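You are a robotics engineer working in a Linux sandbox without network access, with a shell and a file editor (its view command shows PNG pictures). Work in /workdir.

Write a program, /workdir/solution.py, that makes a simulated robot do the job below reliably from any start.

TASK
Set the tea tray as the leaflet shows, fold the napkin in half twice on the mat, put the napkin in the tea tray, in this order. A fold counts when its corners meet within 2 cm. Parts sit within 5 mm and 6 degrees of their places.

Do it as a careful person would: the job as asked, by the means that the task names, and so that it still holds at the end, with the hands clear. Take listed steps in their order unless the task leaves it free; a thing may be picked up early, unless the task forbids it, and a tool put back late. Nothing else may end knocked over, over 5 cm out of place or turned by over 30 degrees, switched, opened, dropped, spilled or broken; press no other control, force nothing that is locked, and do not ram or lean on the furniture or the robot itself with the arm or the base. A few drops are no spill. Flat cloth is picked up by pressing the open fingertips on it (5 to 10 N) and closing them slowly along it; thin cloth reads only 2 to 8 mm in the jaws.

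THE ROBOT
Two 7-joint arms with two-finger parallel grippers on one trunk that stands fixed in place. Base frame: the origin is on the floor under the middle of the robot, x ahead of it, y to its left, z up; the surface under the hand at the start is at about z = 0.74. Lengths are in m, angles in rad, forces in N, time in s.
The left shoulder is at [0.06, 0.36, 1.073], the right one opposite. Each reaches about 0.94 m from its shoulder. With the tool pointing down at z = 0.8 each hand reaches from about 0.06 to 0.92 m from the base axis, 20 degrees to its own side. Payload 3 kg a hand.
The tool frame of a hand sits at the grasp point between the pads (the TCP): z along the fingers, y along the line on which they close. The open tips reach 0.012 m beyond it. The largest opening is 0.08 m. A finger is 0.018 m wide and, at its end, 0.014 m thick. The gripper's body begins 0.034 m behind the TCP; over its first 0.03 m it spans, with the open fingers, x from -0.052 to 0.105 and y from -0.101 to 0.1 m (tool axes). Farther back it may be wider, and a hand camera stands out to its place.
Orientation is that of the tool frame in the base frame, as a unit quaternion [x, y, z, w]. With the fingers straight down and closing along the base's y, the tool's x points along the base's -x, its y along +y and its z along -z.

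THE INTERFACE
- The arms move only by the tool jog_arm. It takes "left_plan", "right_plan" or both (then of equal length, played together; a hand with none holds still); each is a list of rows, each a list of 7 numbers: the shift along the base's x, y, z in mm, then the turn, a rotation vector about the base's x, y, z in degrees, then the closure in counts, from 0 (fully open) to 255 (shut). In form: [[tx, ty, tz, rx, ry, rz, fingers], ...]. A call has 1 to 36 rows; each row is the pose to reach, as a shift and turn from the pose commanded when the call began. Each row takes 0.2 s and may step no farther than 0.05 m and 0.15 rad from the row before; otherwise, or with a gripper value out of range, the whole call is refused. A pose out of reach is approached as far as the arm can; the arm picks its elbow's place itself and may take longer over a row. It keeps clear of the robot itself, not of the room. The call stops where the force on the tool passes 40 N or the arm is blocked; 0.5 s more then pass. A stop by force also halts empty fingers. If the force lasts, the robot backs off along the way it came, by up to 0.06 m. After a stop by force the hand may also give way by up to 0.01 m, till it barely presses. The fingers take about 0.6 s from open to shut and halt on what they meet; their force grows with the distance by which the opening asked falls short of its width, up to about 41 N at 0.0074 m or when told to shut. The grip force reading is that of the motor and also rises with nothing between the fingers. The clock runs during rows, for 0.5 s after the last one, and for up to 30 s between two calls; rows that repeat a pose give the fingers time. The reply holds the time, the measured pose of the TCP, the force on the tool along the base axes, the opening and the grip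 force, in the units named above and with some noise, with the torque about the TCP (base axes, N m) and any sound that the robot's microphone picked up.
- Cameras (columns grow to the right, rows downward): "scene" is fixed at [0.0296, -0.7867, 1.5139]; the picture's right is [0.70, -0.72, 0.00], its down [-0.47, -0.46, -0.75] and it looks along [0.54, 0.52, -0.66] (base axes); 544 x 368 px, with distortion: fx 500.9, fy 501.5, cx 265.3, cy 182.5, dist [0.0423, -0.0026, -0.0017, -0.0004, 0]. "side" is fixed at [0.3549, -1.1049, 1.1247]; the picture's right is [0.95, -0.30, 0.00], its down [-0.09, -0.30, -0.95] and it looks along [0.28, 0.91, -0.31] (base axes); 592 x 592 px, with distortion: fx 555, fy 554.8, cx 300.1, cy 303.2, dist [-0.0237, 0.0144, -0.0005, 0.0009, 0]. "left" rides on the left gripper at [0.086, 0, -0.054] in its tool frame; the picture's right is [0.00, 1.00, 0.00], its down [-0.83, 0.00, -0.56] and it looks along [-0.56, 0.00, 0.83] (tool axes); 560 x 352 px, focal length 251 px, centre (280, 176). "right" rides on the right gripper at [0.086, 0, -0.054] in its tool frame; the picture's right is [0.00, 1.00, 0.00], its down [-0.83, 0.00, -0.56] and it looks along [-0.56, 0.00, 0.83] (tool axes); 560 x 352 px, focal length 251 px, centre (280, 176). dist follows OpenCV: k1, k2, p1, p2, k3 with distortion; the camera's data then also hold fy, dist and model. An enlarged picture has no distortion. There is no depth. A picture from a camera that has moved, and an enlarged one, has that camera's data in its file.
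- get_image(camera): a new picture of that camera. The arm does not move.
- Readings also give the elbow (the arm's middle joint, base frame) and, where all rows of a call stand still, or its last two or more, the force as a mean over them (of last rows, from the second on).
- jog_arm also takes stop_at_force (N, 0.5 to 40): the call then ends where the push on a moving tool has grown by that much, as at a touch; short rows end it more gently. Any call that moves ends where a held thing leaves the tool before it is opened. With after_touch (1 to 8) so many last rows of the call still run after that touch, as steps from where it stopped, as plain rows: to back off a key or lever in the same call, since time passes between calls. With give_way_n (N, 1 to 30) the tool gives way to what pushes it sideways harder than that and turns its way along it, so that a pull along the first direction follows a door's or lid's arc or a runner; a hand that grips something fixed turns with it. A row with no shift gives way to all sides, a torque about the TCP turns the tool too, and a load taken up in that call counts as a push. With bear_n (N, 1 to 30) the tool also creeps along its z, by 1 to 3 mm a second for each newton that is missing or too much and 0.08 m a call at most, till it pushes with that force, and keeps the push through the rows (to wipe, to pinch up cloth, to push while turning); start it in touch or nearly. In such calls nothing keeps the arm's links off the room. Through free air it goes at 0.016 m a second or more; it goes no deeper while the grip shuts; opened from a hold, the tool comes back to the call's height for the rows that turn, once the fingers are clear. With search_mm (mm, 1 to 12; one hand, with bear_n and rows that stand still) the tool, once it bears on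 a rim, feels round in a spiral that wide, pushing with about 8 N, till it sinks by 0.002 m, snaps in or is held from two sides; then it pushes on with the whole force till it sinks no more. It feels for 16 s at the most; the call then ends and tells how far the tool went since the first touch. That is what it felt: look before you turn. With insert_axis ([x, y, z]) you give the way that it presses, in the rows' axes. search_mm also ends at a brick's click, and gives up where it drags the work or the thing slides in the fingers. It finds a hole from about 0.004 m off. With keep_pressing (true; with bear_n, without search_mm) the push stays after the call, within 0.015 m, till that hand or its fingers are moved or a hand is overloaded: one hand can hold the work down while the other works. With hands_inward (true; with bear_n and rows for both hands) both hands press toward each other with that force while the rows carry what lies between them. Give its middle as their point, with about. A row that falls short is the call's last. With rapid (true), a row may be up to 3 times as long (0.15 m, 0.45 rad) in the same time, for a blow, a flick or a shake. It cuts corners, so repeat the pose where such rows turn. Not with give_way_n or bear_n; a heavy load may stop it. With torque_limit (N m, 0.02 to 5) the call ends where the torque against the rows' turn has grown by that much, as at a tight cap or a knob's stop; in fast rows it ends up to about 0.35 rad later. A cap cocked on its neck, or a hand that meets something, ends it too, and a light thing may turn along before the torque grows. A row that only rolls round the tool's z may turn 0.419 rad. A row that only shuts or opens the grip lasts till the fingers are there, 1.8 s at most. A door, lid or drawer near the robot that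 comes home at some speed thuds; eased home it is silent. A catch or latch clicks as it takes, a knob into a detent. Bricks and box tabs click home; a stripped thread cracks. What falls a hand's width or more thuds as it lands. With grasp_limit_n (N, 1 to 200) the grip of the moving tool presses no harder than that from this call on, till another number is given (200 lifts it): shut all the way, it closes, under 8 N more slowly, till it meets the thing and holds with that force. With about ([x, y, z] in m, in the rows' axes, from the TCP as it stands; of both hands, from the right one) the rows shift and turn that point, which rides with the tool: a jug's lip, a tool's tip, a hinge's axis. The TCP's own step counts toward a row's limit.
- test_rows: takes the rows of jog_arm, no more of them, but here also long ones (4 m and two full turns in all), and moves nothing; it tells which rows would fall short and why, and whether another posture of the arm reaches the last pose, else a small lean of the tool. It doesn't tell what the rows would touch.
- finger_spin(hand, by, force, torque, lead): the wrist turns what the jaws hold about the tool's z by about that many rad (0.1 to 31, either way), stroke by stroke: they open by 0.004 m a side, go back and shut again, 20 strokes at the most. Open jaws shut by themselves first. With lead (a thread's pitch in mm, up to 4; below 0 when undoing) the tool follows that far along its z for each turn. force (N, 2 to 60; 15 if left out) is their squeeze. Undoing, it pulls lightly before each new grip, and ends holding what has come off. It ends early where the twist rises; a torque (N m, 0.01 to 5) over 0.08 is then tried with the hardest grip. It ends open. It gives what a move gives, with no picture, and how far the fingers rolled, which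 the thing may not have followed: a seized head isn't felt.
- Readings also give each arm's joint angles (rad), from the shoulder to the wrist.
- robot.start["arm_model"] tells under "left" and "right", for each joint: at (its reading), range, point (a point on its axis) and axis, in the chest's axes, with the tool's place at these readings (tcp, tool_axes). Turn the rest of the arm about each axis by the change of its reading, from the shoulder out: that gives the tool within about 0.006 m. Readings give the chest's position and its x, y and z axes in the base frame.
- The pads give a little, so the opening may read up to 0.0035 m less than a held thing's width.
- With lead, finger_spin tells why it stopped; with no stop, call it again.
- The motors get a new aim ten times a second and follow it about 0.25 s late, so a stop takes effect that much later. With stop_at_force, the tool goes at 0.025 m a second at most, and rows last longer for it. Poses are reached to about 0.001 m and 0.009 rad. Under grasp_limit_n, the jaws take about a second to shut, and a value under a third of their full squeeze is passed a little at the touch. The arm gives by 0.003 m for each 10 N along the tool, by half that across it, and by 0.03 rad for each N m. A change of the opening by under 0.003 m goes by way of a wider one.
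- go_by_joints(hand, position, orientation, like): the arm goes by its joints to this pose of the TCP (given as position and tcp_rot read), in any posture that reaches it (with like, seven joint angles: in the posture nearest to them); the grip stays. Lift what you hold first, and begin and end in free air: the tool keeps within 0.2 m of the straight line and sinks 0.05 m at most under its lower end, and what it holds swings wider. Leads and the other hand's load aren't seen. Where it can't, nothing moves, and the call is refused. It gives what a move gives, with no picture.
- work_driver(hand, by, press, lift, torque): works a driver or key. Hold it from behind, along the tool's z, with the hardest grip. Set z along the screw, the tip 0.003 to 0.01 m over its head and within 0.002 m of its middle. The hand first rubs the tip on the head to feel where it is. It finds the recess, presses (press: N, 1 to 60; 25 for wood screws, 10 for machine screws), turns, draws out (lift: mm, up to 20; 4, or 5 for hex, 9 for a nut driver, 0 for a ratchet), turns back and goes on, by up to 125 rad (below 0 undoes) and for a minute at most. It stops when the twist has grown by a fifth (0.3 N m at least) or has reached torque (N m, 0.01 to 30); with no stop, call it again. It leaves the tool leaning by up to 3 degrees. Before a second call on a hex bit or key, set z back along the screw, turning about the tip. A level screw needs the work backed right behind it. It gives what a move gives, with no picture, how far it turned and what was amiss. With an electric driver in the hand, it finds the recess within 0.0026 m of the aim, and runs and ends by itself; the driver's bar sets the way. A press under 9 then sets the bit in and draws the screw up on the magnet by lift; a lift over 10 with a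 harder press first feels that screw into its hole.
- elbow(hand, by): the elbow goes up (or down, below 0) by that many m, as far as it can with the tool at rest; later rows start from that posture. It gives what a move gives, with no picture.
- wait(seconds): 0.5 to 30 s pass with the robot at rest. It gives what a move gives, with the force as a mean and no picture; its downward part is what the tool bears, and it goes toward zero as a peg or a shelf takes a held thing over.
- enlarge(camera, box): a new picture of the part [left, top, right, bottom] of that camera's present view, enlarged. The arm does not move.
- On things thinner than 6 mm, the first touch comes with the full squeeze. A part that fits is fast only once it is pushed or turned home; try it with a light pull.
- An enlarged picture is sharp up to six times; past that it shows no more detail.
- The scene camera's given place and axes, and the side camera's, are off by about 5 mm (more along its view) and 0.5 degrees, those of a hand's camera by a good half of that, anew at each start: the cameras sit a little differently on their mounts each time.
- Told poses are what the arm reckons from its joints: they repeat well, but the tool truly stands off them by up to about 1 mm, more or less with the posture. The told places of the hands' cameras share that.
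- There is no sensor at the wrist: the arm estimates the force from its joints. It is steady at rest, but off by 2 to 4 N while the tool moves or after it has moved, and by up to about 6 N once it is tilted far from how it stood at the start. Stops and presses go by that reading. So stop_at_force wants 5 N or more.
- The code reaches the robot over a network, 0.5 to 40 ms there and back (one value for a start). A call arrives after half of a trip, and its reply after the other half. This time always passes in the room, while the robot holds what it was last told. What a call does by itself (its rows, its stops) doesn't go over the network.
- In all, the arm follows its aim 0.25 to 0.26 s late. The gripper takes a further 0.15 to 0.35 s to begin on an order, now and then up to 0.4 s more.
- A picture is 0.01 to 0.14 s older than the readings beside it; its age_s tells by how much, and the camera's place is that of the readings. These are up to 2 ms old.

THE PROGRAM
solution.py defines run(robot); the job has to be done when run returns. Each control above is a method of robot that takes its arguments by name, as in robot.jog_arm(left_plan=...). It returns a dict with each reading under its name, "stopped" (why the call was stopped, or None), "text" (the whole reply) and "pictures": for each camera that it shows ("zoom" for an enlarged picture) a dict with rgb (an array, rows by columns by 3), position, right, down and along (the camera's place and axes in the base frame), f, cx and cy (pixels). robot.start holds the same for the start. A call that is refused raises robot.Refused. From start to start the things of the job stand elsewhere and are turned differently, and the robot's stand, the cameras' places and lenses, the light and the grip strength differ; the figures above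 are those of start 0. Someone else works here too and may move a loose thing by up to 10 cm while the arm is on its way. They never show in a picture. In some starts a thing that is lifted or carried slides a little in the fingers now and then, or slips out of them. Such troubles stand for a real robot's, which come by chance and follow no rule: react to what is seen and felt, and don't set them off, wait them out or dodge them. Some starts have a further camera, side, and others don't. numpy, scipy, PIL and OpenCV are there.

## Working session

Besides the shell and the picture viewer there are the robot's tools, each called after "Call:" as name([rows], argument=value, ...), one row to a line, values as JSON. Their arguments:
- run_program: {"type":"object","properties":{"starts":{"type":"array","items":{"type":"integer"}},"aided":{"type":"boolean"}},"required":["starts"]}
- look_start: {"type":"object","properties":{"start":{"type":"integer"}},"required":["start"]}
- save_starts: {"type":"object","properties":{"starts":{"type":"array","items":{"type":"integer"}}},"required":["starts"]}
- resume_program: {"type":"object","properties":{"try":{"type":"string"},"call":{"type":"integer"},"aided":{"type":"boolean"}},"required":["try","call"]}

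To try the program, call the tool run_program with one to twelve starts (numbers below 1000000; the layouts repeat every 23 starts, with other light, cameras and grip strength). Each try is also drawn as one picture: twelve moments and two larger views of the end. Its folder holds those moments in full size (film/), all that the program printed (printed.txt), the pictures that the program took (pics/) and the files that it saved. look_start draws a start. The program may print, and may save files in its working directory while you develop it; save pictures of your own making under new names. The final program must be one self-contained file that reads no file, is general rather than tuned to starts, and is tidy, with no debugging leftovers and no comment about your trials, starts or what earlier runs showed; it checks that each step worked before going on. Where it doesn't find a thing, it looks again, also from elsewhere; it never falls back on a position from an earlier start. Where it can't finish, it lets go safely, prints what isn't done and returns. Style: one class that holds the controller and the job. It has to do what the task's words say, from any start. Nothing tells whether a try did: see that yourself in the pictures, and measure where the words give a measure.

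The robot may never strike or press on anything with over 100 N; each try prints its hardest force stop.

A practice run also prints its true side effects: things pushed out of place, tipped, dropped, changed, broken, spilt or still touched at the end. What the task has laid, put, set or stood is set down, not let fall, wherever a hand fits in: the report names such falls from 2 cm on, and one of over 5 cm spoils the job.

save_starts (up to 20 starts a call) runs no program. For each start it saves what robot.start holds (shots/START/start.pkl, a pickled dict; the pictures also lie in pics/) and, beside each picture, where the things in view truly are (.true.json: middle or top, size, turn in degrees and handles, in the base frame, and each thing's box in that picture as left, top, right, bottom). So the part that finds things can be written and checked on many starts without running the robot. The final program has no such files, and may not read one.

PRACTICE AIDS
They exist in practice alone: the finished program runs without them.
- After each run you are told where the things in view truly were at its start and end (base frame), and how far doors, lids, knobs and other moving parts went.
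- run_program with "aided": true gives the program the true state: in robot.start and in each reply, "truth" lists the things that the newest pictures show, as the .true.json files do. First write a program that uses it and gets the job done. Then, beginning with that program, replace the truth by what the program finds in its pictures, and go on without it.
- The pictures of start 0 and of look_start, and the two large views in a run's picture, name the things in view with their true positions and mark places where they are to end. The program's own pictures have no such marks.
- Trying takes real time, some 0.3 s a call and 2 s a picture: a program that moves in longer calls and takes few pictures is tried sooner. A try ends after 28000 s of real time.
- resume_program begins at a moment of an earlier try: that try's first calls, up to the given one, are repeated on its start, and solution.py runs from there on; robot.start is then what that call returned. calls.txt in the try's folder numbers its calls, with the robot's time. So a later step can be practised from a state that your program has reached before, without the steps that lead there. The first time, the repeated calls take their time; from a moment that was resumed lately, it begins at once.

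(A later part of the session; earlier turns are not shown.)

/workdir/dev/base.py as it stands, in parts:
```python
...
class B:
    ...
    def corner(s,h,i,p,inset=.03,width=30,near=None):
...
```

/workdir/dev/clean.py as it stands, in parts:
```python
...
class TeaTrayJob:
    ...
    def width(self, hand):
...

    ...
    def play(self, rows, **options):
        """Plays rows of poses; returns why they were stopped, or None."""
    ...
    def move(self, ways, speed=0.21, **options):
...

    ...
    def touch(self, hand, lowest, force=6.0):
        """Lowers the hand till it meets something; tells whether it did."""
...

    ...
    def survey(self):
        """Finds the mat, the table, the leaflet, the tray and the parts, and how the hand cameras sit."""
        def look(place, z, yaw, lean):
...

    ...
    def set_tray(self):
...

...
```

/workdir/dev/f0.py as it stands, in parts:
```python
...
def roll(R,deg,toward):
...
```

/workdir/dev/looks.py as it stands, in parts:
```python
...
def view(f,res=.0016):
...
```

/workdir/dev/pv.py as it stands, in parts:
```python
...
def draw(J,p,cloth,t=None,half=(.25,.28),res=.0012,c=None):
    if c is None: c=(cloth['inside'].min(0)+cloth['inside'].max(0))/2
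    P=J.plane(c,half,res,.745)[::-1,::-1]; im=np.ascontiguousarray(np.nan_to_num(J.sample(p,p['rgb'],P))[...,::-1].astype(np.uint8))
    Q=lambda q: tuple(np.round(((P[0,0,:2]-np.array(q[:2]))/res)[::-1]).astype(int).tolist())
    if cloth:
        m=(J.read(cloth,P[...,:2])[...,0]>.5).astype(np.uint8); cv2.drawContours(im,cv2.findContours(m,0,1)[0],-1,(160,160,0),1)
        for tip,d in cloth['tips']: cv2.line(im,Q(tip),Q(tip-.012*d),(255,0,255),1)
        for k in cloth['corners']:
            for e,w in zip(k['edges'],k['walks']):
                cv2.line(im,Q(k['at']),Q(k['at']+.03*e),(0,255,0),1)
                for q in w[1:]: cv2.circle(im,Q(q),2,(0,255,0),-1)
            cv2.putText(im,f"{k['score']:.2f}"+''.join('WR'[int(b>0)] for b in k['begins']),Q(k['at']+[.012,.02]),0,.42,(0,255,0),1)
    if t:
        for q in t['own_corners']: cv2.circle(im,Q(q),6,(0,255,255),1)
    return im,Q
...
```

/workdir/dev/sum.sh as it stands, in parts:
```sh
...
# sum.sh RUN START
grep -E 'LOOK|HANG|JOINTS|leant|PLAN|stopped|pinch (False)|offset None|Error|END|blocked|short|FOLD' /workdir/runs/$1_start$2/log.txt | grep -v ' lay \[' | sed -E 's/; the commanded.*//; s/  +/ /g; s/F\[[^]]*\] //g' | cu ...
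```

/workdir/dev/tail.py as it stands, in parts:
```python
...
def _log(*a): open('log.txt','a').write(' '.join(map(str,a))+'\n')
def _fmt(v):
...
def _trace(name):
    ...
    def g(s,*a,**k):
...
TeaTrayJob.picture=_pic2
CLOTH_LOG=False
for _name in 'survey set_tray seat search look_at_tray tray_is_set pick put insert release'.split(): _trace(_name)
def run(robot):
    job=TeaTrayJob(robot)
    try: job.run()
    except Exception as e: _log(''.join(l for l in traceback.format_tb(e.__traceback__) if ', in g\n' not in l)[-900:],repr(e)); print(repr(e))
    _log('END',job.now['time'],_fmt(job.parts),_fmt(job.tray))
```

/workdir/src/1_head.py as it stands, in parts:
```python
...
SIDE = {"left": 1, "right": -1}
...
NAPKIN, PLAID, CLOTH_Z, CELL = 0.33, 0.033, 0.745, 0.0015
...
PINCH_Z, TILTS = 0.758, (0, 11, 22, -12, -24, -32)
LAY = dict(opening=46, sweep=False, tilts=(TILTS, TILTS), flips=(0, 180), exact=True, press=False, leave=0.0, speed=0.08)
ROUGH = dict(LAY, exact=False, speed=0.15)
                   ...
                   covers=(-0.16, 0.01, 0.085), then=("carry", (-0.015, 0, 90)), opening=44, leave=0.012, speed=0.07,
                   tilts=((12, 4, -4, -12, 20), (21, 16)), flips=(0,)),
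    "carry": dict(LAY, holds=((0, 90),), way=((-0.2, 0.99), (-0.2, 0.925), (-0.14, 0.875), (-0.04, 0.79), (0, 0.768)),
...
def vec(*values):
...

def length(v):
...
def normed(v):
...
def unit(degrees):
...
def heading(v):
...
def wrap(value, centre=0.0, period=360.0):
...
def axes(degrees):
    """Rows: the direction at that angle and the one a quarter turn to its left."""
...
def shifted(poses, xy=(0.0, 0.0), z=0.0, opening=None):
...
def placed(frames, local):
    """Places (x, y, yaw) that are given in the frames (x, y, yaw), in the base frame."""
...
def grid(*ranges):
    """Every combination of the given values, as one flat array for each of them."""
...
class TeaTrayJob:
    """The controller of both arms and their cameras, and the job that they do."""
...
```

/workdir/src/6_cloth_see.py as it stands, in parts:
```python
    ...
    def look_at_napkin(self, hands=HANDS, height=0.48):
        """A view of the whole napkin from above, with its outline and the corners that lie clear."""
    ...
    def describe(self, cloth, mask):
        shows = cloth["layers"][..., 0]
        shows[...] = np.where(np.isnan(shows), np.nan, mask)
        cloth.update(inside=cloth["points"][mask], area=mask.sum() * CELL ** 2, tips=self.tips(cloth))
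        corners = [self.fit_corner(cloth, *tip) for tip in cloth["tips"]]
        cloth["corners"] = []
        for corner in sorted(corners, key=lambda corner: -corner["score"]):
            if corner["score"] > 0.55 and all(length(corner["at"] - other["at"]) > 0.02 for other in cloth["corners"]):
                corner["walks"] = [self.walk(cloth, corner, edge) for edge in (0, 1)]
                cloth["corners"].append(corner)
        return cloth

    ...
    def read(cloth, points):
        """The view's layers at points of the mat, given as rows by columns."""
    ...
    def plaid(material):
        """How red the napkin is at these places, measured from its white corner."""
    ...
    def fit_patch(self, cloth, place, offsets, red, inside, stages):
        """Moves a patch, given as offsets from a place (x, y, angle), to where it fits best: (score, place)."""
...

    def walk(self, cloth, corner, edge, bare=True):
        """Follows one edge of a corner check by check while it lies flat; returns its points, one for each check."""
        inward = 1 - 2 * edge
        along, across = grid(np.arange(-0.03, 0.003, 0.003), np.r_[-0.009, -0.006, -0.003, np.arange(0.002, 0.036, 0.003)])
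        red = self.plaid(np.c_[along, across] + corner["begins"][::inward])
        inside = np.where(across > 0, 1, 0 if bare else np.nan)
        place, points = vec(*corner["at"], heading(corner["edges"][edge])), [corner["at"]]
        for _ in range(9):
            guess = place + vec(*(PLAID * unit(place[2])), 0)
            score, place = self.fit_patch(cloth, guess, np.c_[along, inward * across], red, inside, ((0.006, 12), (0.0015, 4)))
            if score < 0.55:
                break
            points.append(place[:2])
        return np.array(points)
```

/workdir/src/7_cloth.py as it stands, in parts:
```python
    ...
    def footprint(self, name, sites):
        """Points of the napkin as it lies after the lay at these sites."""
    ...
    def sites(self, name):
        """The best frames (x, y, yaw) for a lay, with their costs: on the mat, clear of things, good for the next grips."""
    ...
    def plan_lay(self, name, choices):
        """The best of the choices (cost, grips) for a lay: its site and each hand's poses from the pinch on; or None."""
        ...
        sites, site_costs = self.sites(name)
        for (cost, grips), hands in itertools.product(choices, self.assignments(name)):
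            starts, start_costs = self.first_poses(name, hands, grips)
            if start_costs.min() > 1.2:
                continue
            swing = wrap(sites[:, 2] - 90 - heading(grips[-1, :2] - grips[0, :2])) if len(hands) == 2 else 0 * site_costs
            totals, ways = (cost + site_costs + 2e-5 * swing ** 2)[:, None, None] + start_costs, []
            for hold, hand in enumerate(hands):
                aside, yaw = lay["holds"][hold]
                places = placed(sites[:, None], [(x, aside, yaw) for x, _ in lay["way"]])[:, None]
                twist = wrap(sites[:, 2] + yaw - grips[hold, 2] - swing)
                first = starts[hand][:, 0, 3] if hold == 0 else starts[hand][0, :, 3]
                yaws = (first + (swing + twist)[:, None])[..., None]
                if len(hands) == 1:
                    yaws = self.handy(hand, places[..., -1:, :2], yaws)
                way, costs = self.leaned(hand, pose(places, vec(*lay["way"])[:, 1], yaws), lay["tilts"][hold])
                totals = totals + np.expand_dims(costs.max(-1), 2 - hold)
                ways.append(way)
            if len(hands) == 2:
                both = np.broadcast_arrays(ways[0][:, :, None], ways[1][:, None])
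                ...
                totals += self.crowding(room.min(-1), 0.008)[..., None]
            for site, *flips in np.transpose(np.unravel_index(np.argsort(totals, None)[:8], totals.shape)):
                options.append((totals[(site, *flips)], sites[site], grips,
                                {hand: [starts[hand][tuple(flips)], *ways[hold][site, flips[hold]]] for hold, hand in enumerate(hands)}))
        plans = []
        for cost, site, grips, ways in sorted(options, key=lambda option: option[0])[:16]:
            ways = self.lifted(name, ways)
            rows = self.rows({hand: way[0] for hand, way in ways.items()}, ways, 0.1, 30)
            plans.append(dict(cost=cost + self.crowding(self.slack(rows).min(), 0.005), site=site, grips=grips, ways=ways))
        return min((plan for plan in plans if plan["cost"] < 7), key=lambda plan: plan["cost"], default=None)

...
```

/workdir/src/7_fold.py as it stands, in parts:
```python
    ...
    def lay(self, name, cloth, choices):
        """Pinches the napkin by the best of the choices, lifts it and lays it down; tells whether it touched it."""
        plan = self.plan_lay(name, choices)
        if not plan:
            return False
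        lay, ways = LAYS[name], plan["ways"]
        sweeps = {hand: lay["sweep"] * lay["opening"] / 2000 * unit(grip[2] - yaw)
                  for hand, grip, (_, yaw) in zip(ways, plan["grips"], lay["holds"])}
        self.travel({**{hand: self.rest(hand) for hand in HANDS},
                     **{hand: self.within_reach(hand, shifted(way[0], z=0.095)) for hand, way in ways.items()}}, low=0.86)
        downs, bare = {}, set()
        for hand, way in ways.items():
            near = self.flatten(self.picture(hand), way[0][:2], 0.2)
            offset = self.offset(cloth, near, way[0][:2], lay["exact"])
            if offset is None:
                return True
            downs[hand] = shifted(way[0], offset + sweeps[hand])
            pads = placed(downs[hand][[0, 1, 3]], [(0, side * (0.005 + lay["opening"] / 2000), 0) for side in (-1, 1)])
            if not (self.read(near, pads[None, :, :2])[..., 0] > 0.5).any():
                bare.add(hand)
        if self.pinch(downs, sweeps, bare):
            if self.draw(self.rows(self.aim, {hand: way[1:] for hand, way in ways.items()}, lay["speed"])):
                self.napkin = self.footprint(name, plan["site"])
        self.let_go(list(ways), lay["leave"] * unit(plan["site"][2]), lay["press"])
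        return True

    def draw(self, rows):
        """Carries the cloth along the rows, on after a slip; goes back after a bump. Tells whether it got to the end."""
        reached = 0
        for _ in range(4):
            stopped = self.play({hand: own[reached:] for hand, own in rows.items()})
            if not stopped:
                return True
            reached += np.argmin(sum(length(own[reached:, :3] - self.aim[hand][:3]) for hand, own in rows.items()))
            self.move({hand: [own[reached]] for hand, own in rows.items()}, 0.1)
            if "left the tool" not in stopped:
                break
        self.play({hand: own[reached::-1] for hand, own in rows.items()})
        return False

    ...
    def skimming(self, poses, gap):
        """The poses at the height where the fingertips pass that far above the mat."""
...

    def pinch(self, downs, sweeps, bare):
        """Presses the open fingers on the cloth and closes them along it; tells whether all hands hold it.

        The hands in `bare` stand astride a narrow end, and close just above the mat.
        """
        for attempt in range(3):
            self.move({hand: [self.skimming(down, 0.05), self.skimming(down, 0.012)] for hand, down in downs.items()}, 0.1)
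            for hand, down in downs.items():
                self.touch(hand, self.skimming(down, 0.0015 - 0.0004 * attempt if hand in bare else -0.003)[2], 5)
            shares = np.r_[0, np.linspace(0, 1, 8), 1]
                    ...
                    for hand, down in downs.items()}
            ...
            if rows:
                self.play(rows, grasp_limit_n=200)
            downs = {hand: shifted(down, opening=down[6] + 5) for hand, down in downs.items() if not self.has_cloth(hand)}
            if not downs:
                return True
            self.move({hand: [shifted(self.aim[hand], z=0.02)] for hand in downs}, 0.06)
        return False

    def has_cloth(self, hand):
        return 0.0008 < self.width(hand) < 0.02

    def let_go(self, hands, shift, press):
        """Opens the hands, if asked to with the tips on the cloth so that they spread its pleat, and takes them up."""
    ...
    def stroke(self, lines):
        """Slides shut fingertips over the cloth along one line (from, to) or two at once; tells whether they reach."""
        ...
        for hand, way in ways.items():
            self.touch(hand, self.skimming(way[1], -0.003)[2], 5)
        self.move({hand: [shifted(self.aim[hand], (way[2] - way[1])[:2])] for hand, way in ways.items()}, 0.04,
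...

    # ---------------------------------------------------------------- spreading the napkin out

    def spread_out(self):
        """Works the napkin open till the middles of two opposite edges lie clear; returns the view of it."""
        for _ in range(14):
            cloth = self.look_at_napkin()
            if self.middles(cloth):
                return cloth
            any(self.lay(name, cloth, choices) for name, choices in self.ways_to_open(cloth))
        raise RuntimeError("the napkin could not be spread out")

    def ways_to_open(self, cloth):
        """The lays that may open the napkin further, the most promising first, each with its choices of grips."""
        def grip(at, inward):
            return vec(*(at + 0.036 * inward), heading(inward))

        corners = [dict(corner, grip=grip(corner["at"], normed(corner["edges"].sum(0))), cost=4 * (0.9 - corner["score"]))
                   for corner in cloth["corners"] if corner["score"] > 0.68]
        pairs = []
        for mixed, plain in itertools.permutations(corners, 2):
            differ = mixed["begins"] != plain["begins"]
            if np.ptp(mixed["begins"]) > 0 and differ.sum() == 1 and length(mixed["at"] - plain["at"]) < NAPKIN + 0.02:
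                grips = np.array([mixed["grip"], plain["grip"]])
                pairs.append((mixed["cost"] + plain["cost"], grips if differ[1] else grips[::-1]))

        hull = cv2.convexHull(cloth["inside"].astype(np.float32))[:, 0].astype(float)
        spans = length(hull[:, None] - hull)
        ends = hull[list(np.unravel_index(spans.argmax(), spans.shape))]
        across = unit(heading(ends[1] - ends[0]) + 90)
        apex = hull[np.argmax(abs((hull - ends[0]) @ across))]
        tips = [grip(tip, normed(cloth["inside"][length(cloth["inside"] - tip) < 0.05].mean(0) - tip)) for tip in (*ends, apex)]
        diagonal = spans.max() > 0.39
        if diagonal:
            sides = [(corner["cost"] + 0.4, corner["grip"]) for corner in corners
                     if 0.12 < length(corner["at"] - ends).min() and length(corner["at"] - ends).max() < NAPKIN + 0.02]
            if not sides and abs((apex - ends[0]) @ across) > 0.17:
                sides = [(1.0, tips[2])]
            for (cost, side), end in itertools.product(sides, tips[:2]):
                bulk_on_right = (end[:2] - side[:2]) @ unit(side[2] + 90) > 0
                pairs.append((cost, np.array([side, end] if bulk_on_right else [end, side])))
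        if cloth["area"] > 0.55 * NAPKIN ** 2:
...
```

```bash
cd /workdir; python3 - <<'E'
import re
p='src/6_cloth_see.py'; s=open(p).read()
s=s.replace('''                corner["walks"] = [self.walk(cloth, corner, edge) for edge in (0, 1)]
''','')
i=s.index('    def walk(self')
s=s[:i]+'''    def fit_plaid(self, cloth, place, begins, along, across, reach):
        """Moves a place (x, y, angle) that stands for a corner of the plaid till the checks in a box beside it fit."""
        offsets = np.stack(grid(np.arange(*along, 0.003), np.arange(*across, 0.003)), -1)
        return self.fit_patch(cloth, place, offsets, self.plaid(offsets + begins), np.ones(len(offsets)),
                              ((reach, 9), (0.003, 3), (0.001, 1)))

    @staticmethod
    def next_corner(begins, steps=1):
        """Where in the plaid the edges begin at the corner that comes so many steps later, anticlockwise."""
        for _ in range(steps % 4):
            begins = vec(begins[1], PLAID / 3 - begins[0])
        return begins

    def border(self, cloth, start, way):
        """The point at which a strip that leads that way from the start leaves the cloth."""
        along, aside = np.arange(0, 0.07, 0.0005), np.linspace(-0.012, 0.012, 9)
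        strip = start + aside[:, None, None] * unit(way + 90) + along[:, None] * unit(way)
        return start + 0.0005 * np.median(np.nansum(self.read(cloth, strip)[..., 0], 1)) * unit(way)

    def read_fold(self, cloth, fold):
        """Measures a folded napkin, given roughly which way its fold faces and how its top layer's plaid begins.

        Returns None if it hasn't that shape. Else the fold gains the top layer's two corners (left and right),
        the two ends of the fold, and the gaps that lead from the top layer's corners to those under them.
        """
        tips = np.array([tip["at"] for tip in self.quad(cloth)])
        tips = np.roll(tips, -np.argmax(tips @ unit(fold["facing"] + 45)), 0)
        sides = np.roll(tips, -1, 0) - tips
        if (abs(length(sides) - np.tile([NAPKIN / 2, fold["long"]], 2)) > 0.04).any():
            return None
        facing = heading(sides[3] - sides[1] + (sides[2] - sides[0]) @ axes(90)) - 90
        frame, tops, gaps, ends = axes(facing), [], [], []
        for index, side in ((1, 1), (2, -1)):
            inner = tips[index] + vec(0.035, -0.035 * side) @ frame
            outer = self.border(cloth, inner, facing + 180) + self.border(cloth, inner, facing + 90 * side) - inner
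            score, top = self.fit_plaid(cloth, vec(*(outer + vec(0.01, -0.008 * side) @ frame), facing + 90 * (index - 2)),
                                        self.next_corner(fold["begins"], index - 2), (0.004, 0.05), (0.004, 0.05), 0.012)
            ends.append(self.border(cloth, top[:2] + vec(0.125, -0.045 * side) @ frame, facing))
            tops.append(top[:2])
            gaps.append([*((outer - top[:2]) @ frame.T), 2 * (ends[-1] - top[:2]) @ frame[0] - NAPKIN, score])
        return dict(fold, facing=facing, tops=np.array(tops), ends=np.array(ends), raw=np.array(gaps), cloth=cloth)

'''
open(p,'w').write(s)

p='src/7_cloth.py'; s=open(p).read()
s=s.replace('''                aside, yaw = lay["holds"][hold]
''','''                aside, yaw = lay["holds"][hold]
                if lay["exact"]:
                    aside = np.sign(aside) * (length(grips[0, :2] - grips[-1, :2]) / 2 - 0.001)
''')
open(p,'w').write(s)

p='src/7_fold.py'; s=open(p).read()
i=s.index('    # ---------------------------------------------------------------- spreading')
s=s[:i]
s=s.replace('''lifts it and lays it down; tells whether it touched it."""
        plan = self.plan_lay(name, choices)
        if not plan:
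            return False
''','''lifts it and lays it down.

        Returns None if no choice is in reach; else the plan, in which "done" tells whether it was carried out.
        """
        plan = self.plan_lay(name, choices)
        if not plan:
            return None
''').replace('''            if offset is None:
                return True
''','''            if offset is None:
                return plan
''').replace('''        if self.pinch(downs, sweeps, bare):
            if self.draw(self.rows(self.aim, {hand: way[1:] for hand, way in ways.items()}, lay["speed"])):
                self.napkin = self.footprint(name, plan["site"])
        self.let_go(list(ways), lay["leave"] * unit(plan["site"][2]), lay["press"])
        return True
''','''        if self.pinch(downs, sweeps, bare, lay["thick"]):
            plan["done"] = self.draw(self.rows(self.aim, {hand: way[1:] for hand, way in ways.items()}, lay["speed"]))
        if plan["done"]:
            self.napkin = self.footprint(name, plan["site"])
        self.let_go(list(ways), plan["done"] * lay["leave"] * unit(plan["site"][2]), lay["press"])
        return plan
''').replace('''"""Carries the cloth along the rows, on after a slip; goes back after a bump. Tells whether it got to the end."""''',
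'''"""Carries the cloth along the rows; tells whether it got to the end.

        It goes on after a slip, and with the hands nearer together if the cloth is taut; after a bump it goes back.
        """''').replace('''        for _ in range(4):
            stopped = self.play({hand: own[reached:]''','''        for _ in range(6):
            stopped = self.play({hand: own[reached:]''').replace('''            self.move({hand: [own[reached]] for hand, own in rows.items()}, 0.1)
            if "left the tool" not in stopped:
''','''            across = normed(self.aim["right"][:3] - self.aim["left"][:3])
            taut = len(rows) == 2 and min(SIDE[hand] * across @ self.now[hand + "_force"] for hand in rows) > 4
            if taut:
                inward = normed(rows["right"][:, :2] - rows["left"][:, :2])
                rows = {hand: shifted(own, 0.018 * SIDE[hand] * inward) for hand, own in rows.items()}
            self.move({hand: [own[reached]] for hand, own in rows.items()}, 0.1)
            if not taut and "left the tool" not in stopped:
''').replace('def pinch(self, downs, sweeps, bare):','def pinch(self, downs, sweeps, bare, thick):').replace('''tells whether all hands hold it.

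''','''tells whether all hands hold enough of it.

''').replace('''            downs = {hand: shifted(down, opening=down[6] + 5) for hand, down in downs.items() if not self.has_cloth(hand)}
            if not downs:
                return True
            self.move({hand: [shifted(self.aim[hand], z=0.02)] for hand in downs}, 0.06)
        return False

    def has_cloth(self, hand):
        return 0.0008 < self.width(hand) < 0.02
''','''            downs = {hand: shifted(down, opening=down[6] + 5) for hand, down in downs.items() if not thick < self.width(hand) < 0.02}
            if not downs:
                return True
            self.play({hand: shifted(self.aim[hand], z=0.002 + 0 * shares, opening=shares * down[6]) for hand, down in downs.items()})
        return False
''').replace("self.touch(hand, self.skimming(way[1], -0.003)[2], 5)","self.touch(hand, self.skimming(way[1], -0.005)[2], 5)")
open(p,'w').write(s)

p='src/7_cloth.py'; s=open(p).read()
s=s.replace('''site=site, grips=grips, ways=ways))''','''site=site, grips=grips, ways=ways,
                              done=False))''')
open(p,'w').write(s)

p='src/1_head.py'; s=open(p).read()
s=s.replace('''leave=0.0, speed=0.08)''','''leave=0.0, speed=0.08,
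           thick=0.0008)''').replace('''tilts=((12, 4, -4, -12, 20), (21, 16)), flips=(0,)),''','''tilts=((12, 4, -4, -12, 20), (21, 16)), flips=(0,), thick=0.003),''')
open(p,'w').write(s)

open('src/8_run.py','w').write('''    # ---------------------------------------------------------------- spreading the napkin out

    def spread_out(self):
        """Works the napkin open till it lies flat; returns the view of it."""
        strokes, stretched, last = 0, [], None
        for _ in range(26):
            cloth = self.look_at_napkin()
            if self.lies_flat(cloth, 0.002 * max(strokes - 2, 0)):
                return cloth
            if cloth["area"] > 0.7 * NAPKIN ** 2 and strokes < (9 if cloth["area"] > 0.88 * NAPKIN ** 2 else 5):
                strokes += 1
                if self.smooth(cloth, stretched) or self.recentre(cloth):
                    continue
            if last == "sheet" and self.part_layers(cloth):
                last = None
                continue
            strokes, stretched = 0, []
            last = next((name for name, choices in self.ways_to_open(cloth) if self.lay(name, cloth, choices)), None)
        raise RuntimeError("the napkin could not be spread out")

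    def lies_flat(self, cloth, allowance):
        quad = self.quad(cloth)
        tips = np.array([tip["at"] for tip in quad])
        return (length(tips - np.roll(tips, 1, 0)).min() > 0.322 - allowance and length(tips[:2] - tips[2:]).min() > 0.457 - allowance
                and cloth["area"] > (0.95 - 4 * allowance) * NAPKIN ** 2 and min(tip["score"] for tip in quad) > 0.75 - 30 * allowance)

    def smooth(self, cloth, stretched):
        """Pulls the worse diagonal long from both ends; one that is in `stretched` already is dragged by its better end."""
        quad = self.quad(cloth)
        good, bad = min((sorted(quad[first::2], key=lambda tip: -tip["score"]) for first in (0, 1)),
                        key=lambda ends: length(ends[0]["at"] - ends[1]["at"]) + 0.02 * ends[1]["score"])
        way, short = normed(good["at"] - bad["at"]), max(0.467 - length(good["at"] - bad["at"]), 0)
        a, b = (tip["at"] + 0.022 * tip["inward"] for tip in (good, bad))
        if all(abs(way @ done) < 0.7 for done in stretched):
            stretched.append(way)
            pull = (short / 2 + 0.008) * way
            options = [[(a, a + (1 + share) * pull), (b, b - (1 - share) * pull)] for share in (0, -1, 1)]
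        else:
            stretched.clear()
            pull = min(0.1, 2 * short + 0.025) * way
            options = [[(a, a + pull)], [(a, a + 0.6 * pull)], [(b, b - pull)]]
        return any(map(self.stroke, options))

    def recentre(self, cloth):
        """Drags a napkin that lies open to the place where the hands work on it best."""
        site = self.sites("sheet")[0][0]
        starts = np.array([tip["at"] + 0.03 * tip["inward"] for tip in self.quad(cloth)])
        arms = starts - starts.mean(0)
        ends = self.footprint("sheet", site).mean(0) + arms @ axes(wrap(site[2] + 45 - heading(arms[0] - arms[2]), 0, 90))
        lines = sorted(zip(starts, ends), key=lambda line: (line[0] - line[1]) @ (line[0] - starts.mean(0)))
        return length(ends - starts).max() > 0.025 and (self.stroke(lines[:2]) or self.stroke(lines[:1]))

    def triangle(self, cloth):
        """The two ends of the outline's longest span and the point farthest from it, each with the way into the cloth."""
        inside = cloth["inside"]
        hull = cv2.convexHull(inside.astype(np.float32))[:, 0].astype(float)
        spans = length(hull[:, None] - hull)
        ends = hull[list(np.unravel_index(spans.argmax(), spans.shape))]
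        heights = abs((hull - ends[0]) @ unit(heading(ends[1] - ends[0]) + 90))
        tips = [dict(at=tip, inward=normed(inside[length(inside - tip) < 0.05].mean(0) - tip)) for tip in (*ends, hull[heights.argmax()])]
        return tips, spans.max() > 0.39, heights.max() > 0.17

    def part_layers(self, cloth):
        """Where the napkin is doubled along a diagonal, draws the upper tip off the lower one."""
        (_, _, apex), long, high = self.triangle(cloth)
        start = apex["at"] + 0.055 * apex["inward"]
        return long and high and cloth["area"] < 0.6 * NAPKIN ** 2 and self.stroke([(start, start - 0.08 * apex["inward"])])

    def ways_to_open(self, cloth):
        """The lays that may open the napkin further, the most promising first, each with its choices of grips."""
        def grip(tip):
            inward = normed(tip["edges"].sum(0)) if "edges" in tip else tip["inward"]
            return vec(*(tip["at"] + 0.036 * inward), heading(inward))

        corners = [dict(corner, cost=4 * (0.9 - corner["score"])) for corner in cloth["corners"] if corner["score"] > 0.68]
        pairs = []
        for mixed, plain in itertools.permutations(corners, 2):
            differ = mixed["begins"] != plain["begins"]
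            if np.ptp(mixed["begins"]) > 0 and differ.sum() == 1 and length(mixed["at"] - plain["at"]) < NAPKIN + 0.02:
                pairs.append((mixed["cost"] + plain["cost"], (mixed, plain) if differ[1] else (plain, mixed)))
        tips, long, high = self.triangle(cloth)
        if long:
            ends = np.array([tip["at"] for tip in tips[:2]])
            sides = [corner for corner in corners if 0.12 < min(length(corner["at"] - ends)) and max(length(corner["at"] - ends)) < NAPKIN + 0.02]
            for side, end in itertools.product(sides or [dict(tips[2], cost=0.6)] * int(high), tips[:2]):
                bulk_on_right = (end["at"] - side["at"]) @ unit(grip(side)[2] + 90) > 0
                pairs.append((side["cost"] + 0.4, (side, end) if bulk_on_right else (end, side)))
        if cloth["area"] > 0.55 * NAPKIN ** 2:
            quad = self.quad(cloth)
            pairs = [(4 * (0.9 - max(a["score"], b["score"])) + 1.5 * (0.9 - min(a["score"], b["score"]))
                      + 12 * abs(0.32 - length(a["at"] - b["at"])), (b, a)) for a, b in zip(quad, quad[1:] + quad[:1])]
        yield "sheet", [(cost, np.array([grip(tip) for tip in pair])) for cost, pair in sorted(pairs, key=lambda pair: pair[0])[:4]]
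        if long:
            yield "triangle", [(0, np.array([grip(tip) for tip in pair])) for pair in (tips[:2], tips[1::-1])]
        yield "rope", [(tip.get("cost", 1.5), grip(tip)[None]) for tip in corners + tips]
        inner = cloth["inside"][np.argsort(length(cloth["inside"] - vec(0.55, self.mat[1])))[len(cloth["inside"]) // 20]]
        yield "rope", [(0, vec(*inner, yaw)[None]) for yaw in (0, 60, 120)]

    # ---------------------------------------------------------------- folding the napkin

    def fold_first(self, cloth):
        """Lifts the flat napkin by the middles of two opposite edges and lays it down doubled; returns the fold or None.

        The grips are a little off the middle, so that the lower layer shows and the next pinch can take both.
        """
        quad = self.quad(cloth)
        best = max(range(4), key=lambda index: quad[index]["score"])
        begins = [self.next_corner(quad[best]["begins"], index - best) for index in range(4)]
        middles = []
        for a, b, own in zip(quad, quad[1:] + quad[:1], begins):
            guess = vec(*(a["at"] + b["at"]) / 2, heading(b["at"] - a["at"]))
            score, place = self.fit_plaid(cloth, guess, own, (-0.033, 0.033), (0.006, 0.042), 0.009)
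            middles.append(place if score > 0.6 else guess)
        choices = [(0, np.array([placed(middles[left], (0.0045, 0.022, 90)), placed(middles[left - 2], (-0.0045, 0.022, 90))]))
                   for left in range(4)]
        plan = self.lay("first", cloth, choices)
        if not plan:
            self.recentre(cloth)
        if not plan or not plan["done"]:
            return None
        left = next(index for index, (_, grips) in enumerate(choices) if grips is plan["grips"])
        return dict(facing=plan["site"][2], begins=begins[left - 2], long=NAPKIN)

    def fold_second(self, fold):
        """Lifts the doubled napkin by the middles of its fold and of its open edge and lays it down; returns the fold or None."""
        cloth, facing = fold["cloth"], fold["facing"]
        begins, frame = self.next_corner(fold["begins"], -1), axes(facing)
        _, near = self.fit_plaid(cloth, vec(*fold["tops"].mean(0), facing - 90), begins, (-0.033, 0.033), (0.004, 0.04), 0.009)
        _, far = self.fit_plaid(cloth, placed(near, (0, NAPKIN / 2, 0)), begins, (-0.033, 0.033), (-0.05, -0.014), 0.009)
        aside = fold["raw"][:, 1].sum() / 2 * frame[1]
        grips = np.array([[*(self.border(cloth, far[:2] - 0.03 * frame[0], facing) - 0.008 * frame[0]), facing + 180],
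                          [*(self.border(cloth, near[:2] + aside + 0.02 * frame[0], facing + 180) + 0.007 * frame[0]), facing]])
        plan = self.lay("second", cloth, [(0, grips)])
        return dict(facing=plan["site"][2], begins=begins, long=NAPKIN / 2) if plan and plan["done"] else None

    def stow(self, fold):
        """Takes the folded napkin by the middle of its last fold and lays it in the tray; returns the fold or None."""
        cloth, facing = fold["cloth"], fold["facing"]
        nose = self.border(cloth, fold["ends"].mean(0) - 0.03 * unit(facing), facing)
        plan = self.lay("carry", cloth, [(0, vec(*(nose - 0.022 * unit(facing)), facing + 90)[None])])
        return dict(fold, facing=plan["site"][2]) if plan and plan["done"] else None

    def place_napkin(self):
        fold = self.fold_first(self.spread_out())
        fold = fold and self.read_fold(self.look_at_napkin(), fold)
        fold = fold and self.fold_second(fold)
        fold = fold and self.read_fold(self.look_at_napkin(), fold)
        fold = fold and self.stow(fold)
        fold = fold and self.read_fold(self.look_at_napkin(), fold)

    def run(self):
        self.survey()
        self.set_tray()
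        self.place_napkin()


def run(robot):
    TeaTrayJob(robot).run()
''')
open('dev/c1.py','w').write('''CLOTH_LOG=False
for _name in 'spread_out lay pinch let_go offset stroke recentre part_layers'.split(): _trace(_name)
def _truth(s,tag):
    t=_T.get('napkin')
    if not t: return
    c=np.array(t['own_corners'])[:,:2]; d=np.sort([length(c[i]-c[j]) for i in range(4) for j in range(i)])
    _log('           FOLD',tag,'dists',(1000*d).round().astype(int).tolist(),'open',t['lies_open'],'mid',t['centre'][:2])
_look=TeaTrayJob.look_at_napkin
def _look2(s,*a,**k):
    _stack.append('look'); c=_look(s,*a,**k); _stack.pop(); q=s.quad(c); P=np.array([k['at'] for k in q])
    _log(f"{s.now['time']:6.1f} #{s._calls}   LOOK p{_n[0]} area {c['area']/NAPKIN**2:.2f}",*[f"{k['score']:.2f}" for k in q],(1000*length(P-np.roll(P,1,0))).astype(int),(1000*length(P[:2]-P[2:])).astype(int)); _truth(s,''); return c
TeaTrayJob.look_at_napkin=_look2
_rf=TeaTrayJob.read_fold
def _rf2(s,c,f):
    r=_rf(s,c,f); pickle.dump({k:f[k] for k in('facing','begins','long')},open(f'fold{_n[0]:03d}.pkl','wb')); t=_T.get('napkin')
    if r is None: _log('           READ none'); return r
    tr=''
    if t:
        C=np.array(t['own_corners'])[:,:2]; fr=axes(r['facing'])
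        tr=[(1000*(C[length(C-top)<.06]-top)@fr.T).round().astype(int).tolist() for top in r['tops']]
    _log('           READ',_fmt(r['raw']*[1000,1000,1000,1]//.1*.1),'true',tr); return r
TeaTrayJob.read_fold=_rf2
_plan=TeaTrayJob.plan_lay
def _plan2(s,name,ch):
    pl=_plan(s,name,ch)
    if pl: _log(f"           PLAN {name} cost {pl['cost']:.2f} site {_fmt(pl['site'])}",*[f"{h[0]} {w[0][:2].round(3)} {w[0][3]:.0f}>{w[-1][3]:.0f} t{w[0][4:6]@unit(w[0][3]):.0f} L{length(w[:,4:6]).max():.0f}" for h,w in pl['ways'].items()])
    elif ch: _log('           NOPLAN',name,len(ch))
    return pl
TeaTrayJob.plan_lay=_plan2
_call3=TeaTrayJob.call
def _call4(s,control,**k):
    if control in('go_by_joints','elbow'): b=s.now[k['hand']+'_joint angles']
    r=_call3(s,control,**k)
    if control in('go_by_joints','elbow'): _log('           JOINTS',control,k['hand'],np.round(b,1).tolist(),np.round(s.now[k['hand']+'_joint angles'],1).tolist(),r['stopped'])
    if 'leant' in r['text']: _log('           ELBOWS',s.now['left_elbow'],s.now['right_elbow'],s.wall)
    return r
TeaTrayJob.call=_call4
''')
E
sed -i "s/for e,w in zip(k\['edges'\],k\['walks'\]):/for e in k['edges']:/; /for q in w\[1:\]/d" dev/pv.py
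sed -i "s/'LOOK|HANG/'LOOK|READ|HANG/" dev/sum.sh
dev/build.sh dev/c1.py; cd dev; cat > t19.py <<'E'
from looks import *
for run,s in (('053',9),('053',16),('053',5),('053',0),('053',3),('053',10),('053',12)):
    f=sorted(glob.glob(f'/workdir/runs/{run}_start{s}/p*look.pkl'))[-1]; J,p,t,cl,im=view(f)
    def lay(name,cloth,ch):
        pl=J.plan_lay(name,ch); C=np.array(t['own_corners'])[:,:2]; M=(C+np.roll(C,1,0))/2
        print(s,J.lies_flat(cl,0),pl and round(pl['cost'],2),[(1000*(g[0,:2]-M[np.argmin(length(M-g[0,:2]))])@axes(g[0,2]).T).round().tolist() for _,g in ch]); return pl and dict(pl,done=True)
    J.lay=lay; J.recentre=lambda c:None; J.fold_first(cl); list(J.ways_to_open(cl))
E
python3 t19.py
```

```text
1583 dev/clean.py
9 True 0.28 [[22.0, -4.0], [27.0, -3.0], [24.0, -4.0], [21.0, -6.0]]
16 True 0.83 [[21.0, -0.0], [24.0, -6.0], [24.0, -3.0], [25.0, -6.0]]
5 True 1.04 [[20.0, -5.0], [17.0, -5.0], [20.0, -5.0], [26.0, -8.0]]
0 True 0.34 [[24.0, -2.0], [25.0, -6.0], [28.0, -9.0], [19.0, -3.0]]
3 False 0.67 [[11.0, -0.0], [24.0, 7.0], [-106.0, -54.0], [-94.0, 84.0]]
10 True 0.23 [[26.0, -2.0], [27.0, -5.0], [23.0, -11.0], [17.0, -5.0]]
12 False 0.54 [[11.0, 3.0], [9.0, -6.0], [-112.0, 3.0], [-92.0, 71.0]]
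```

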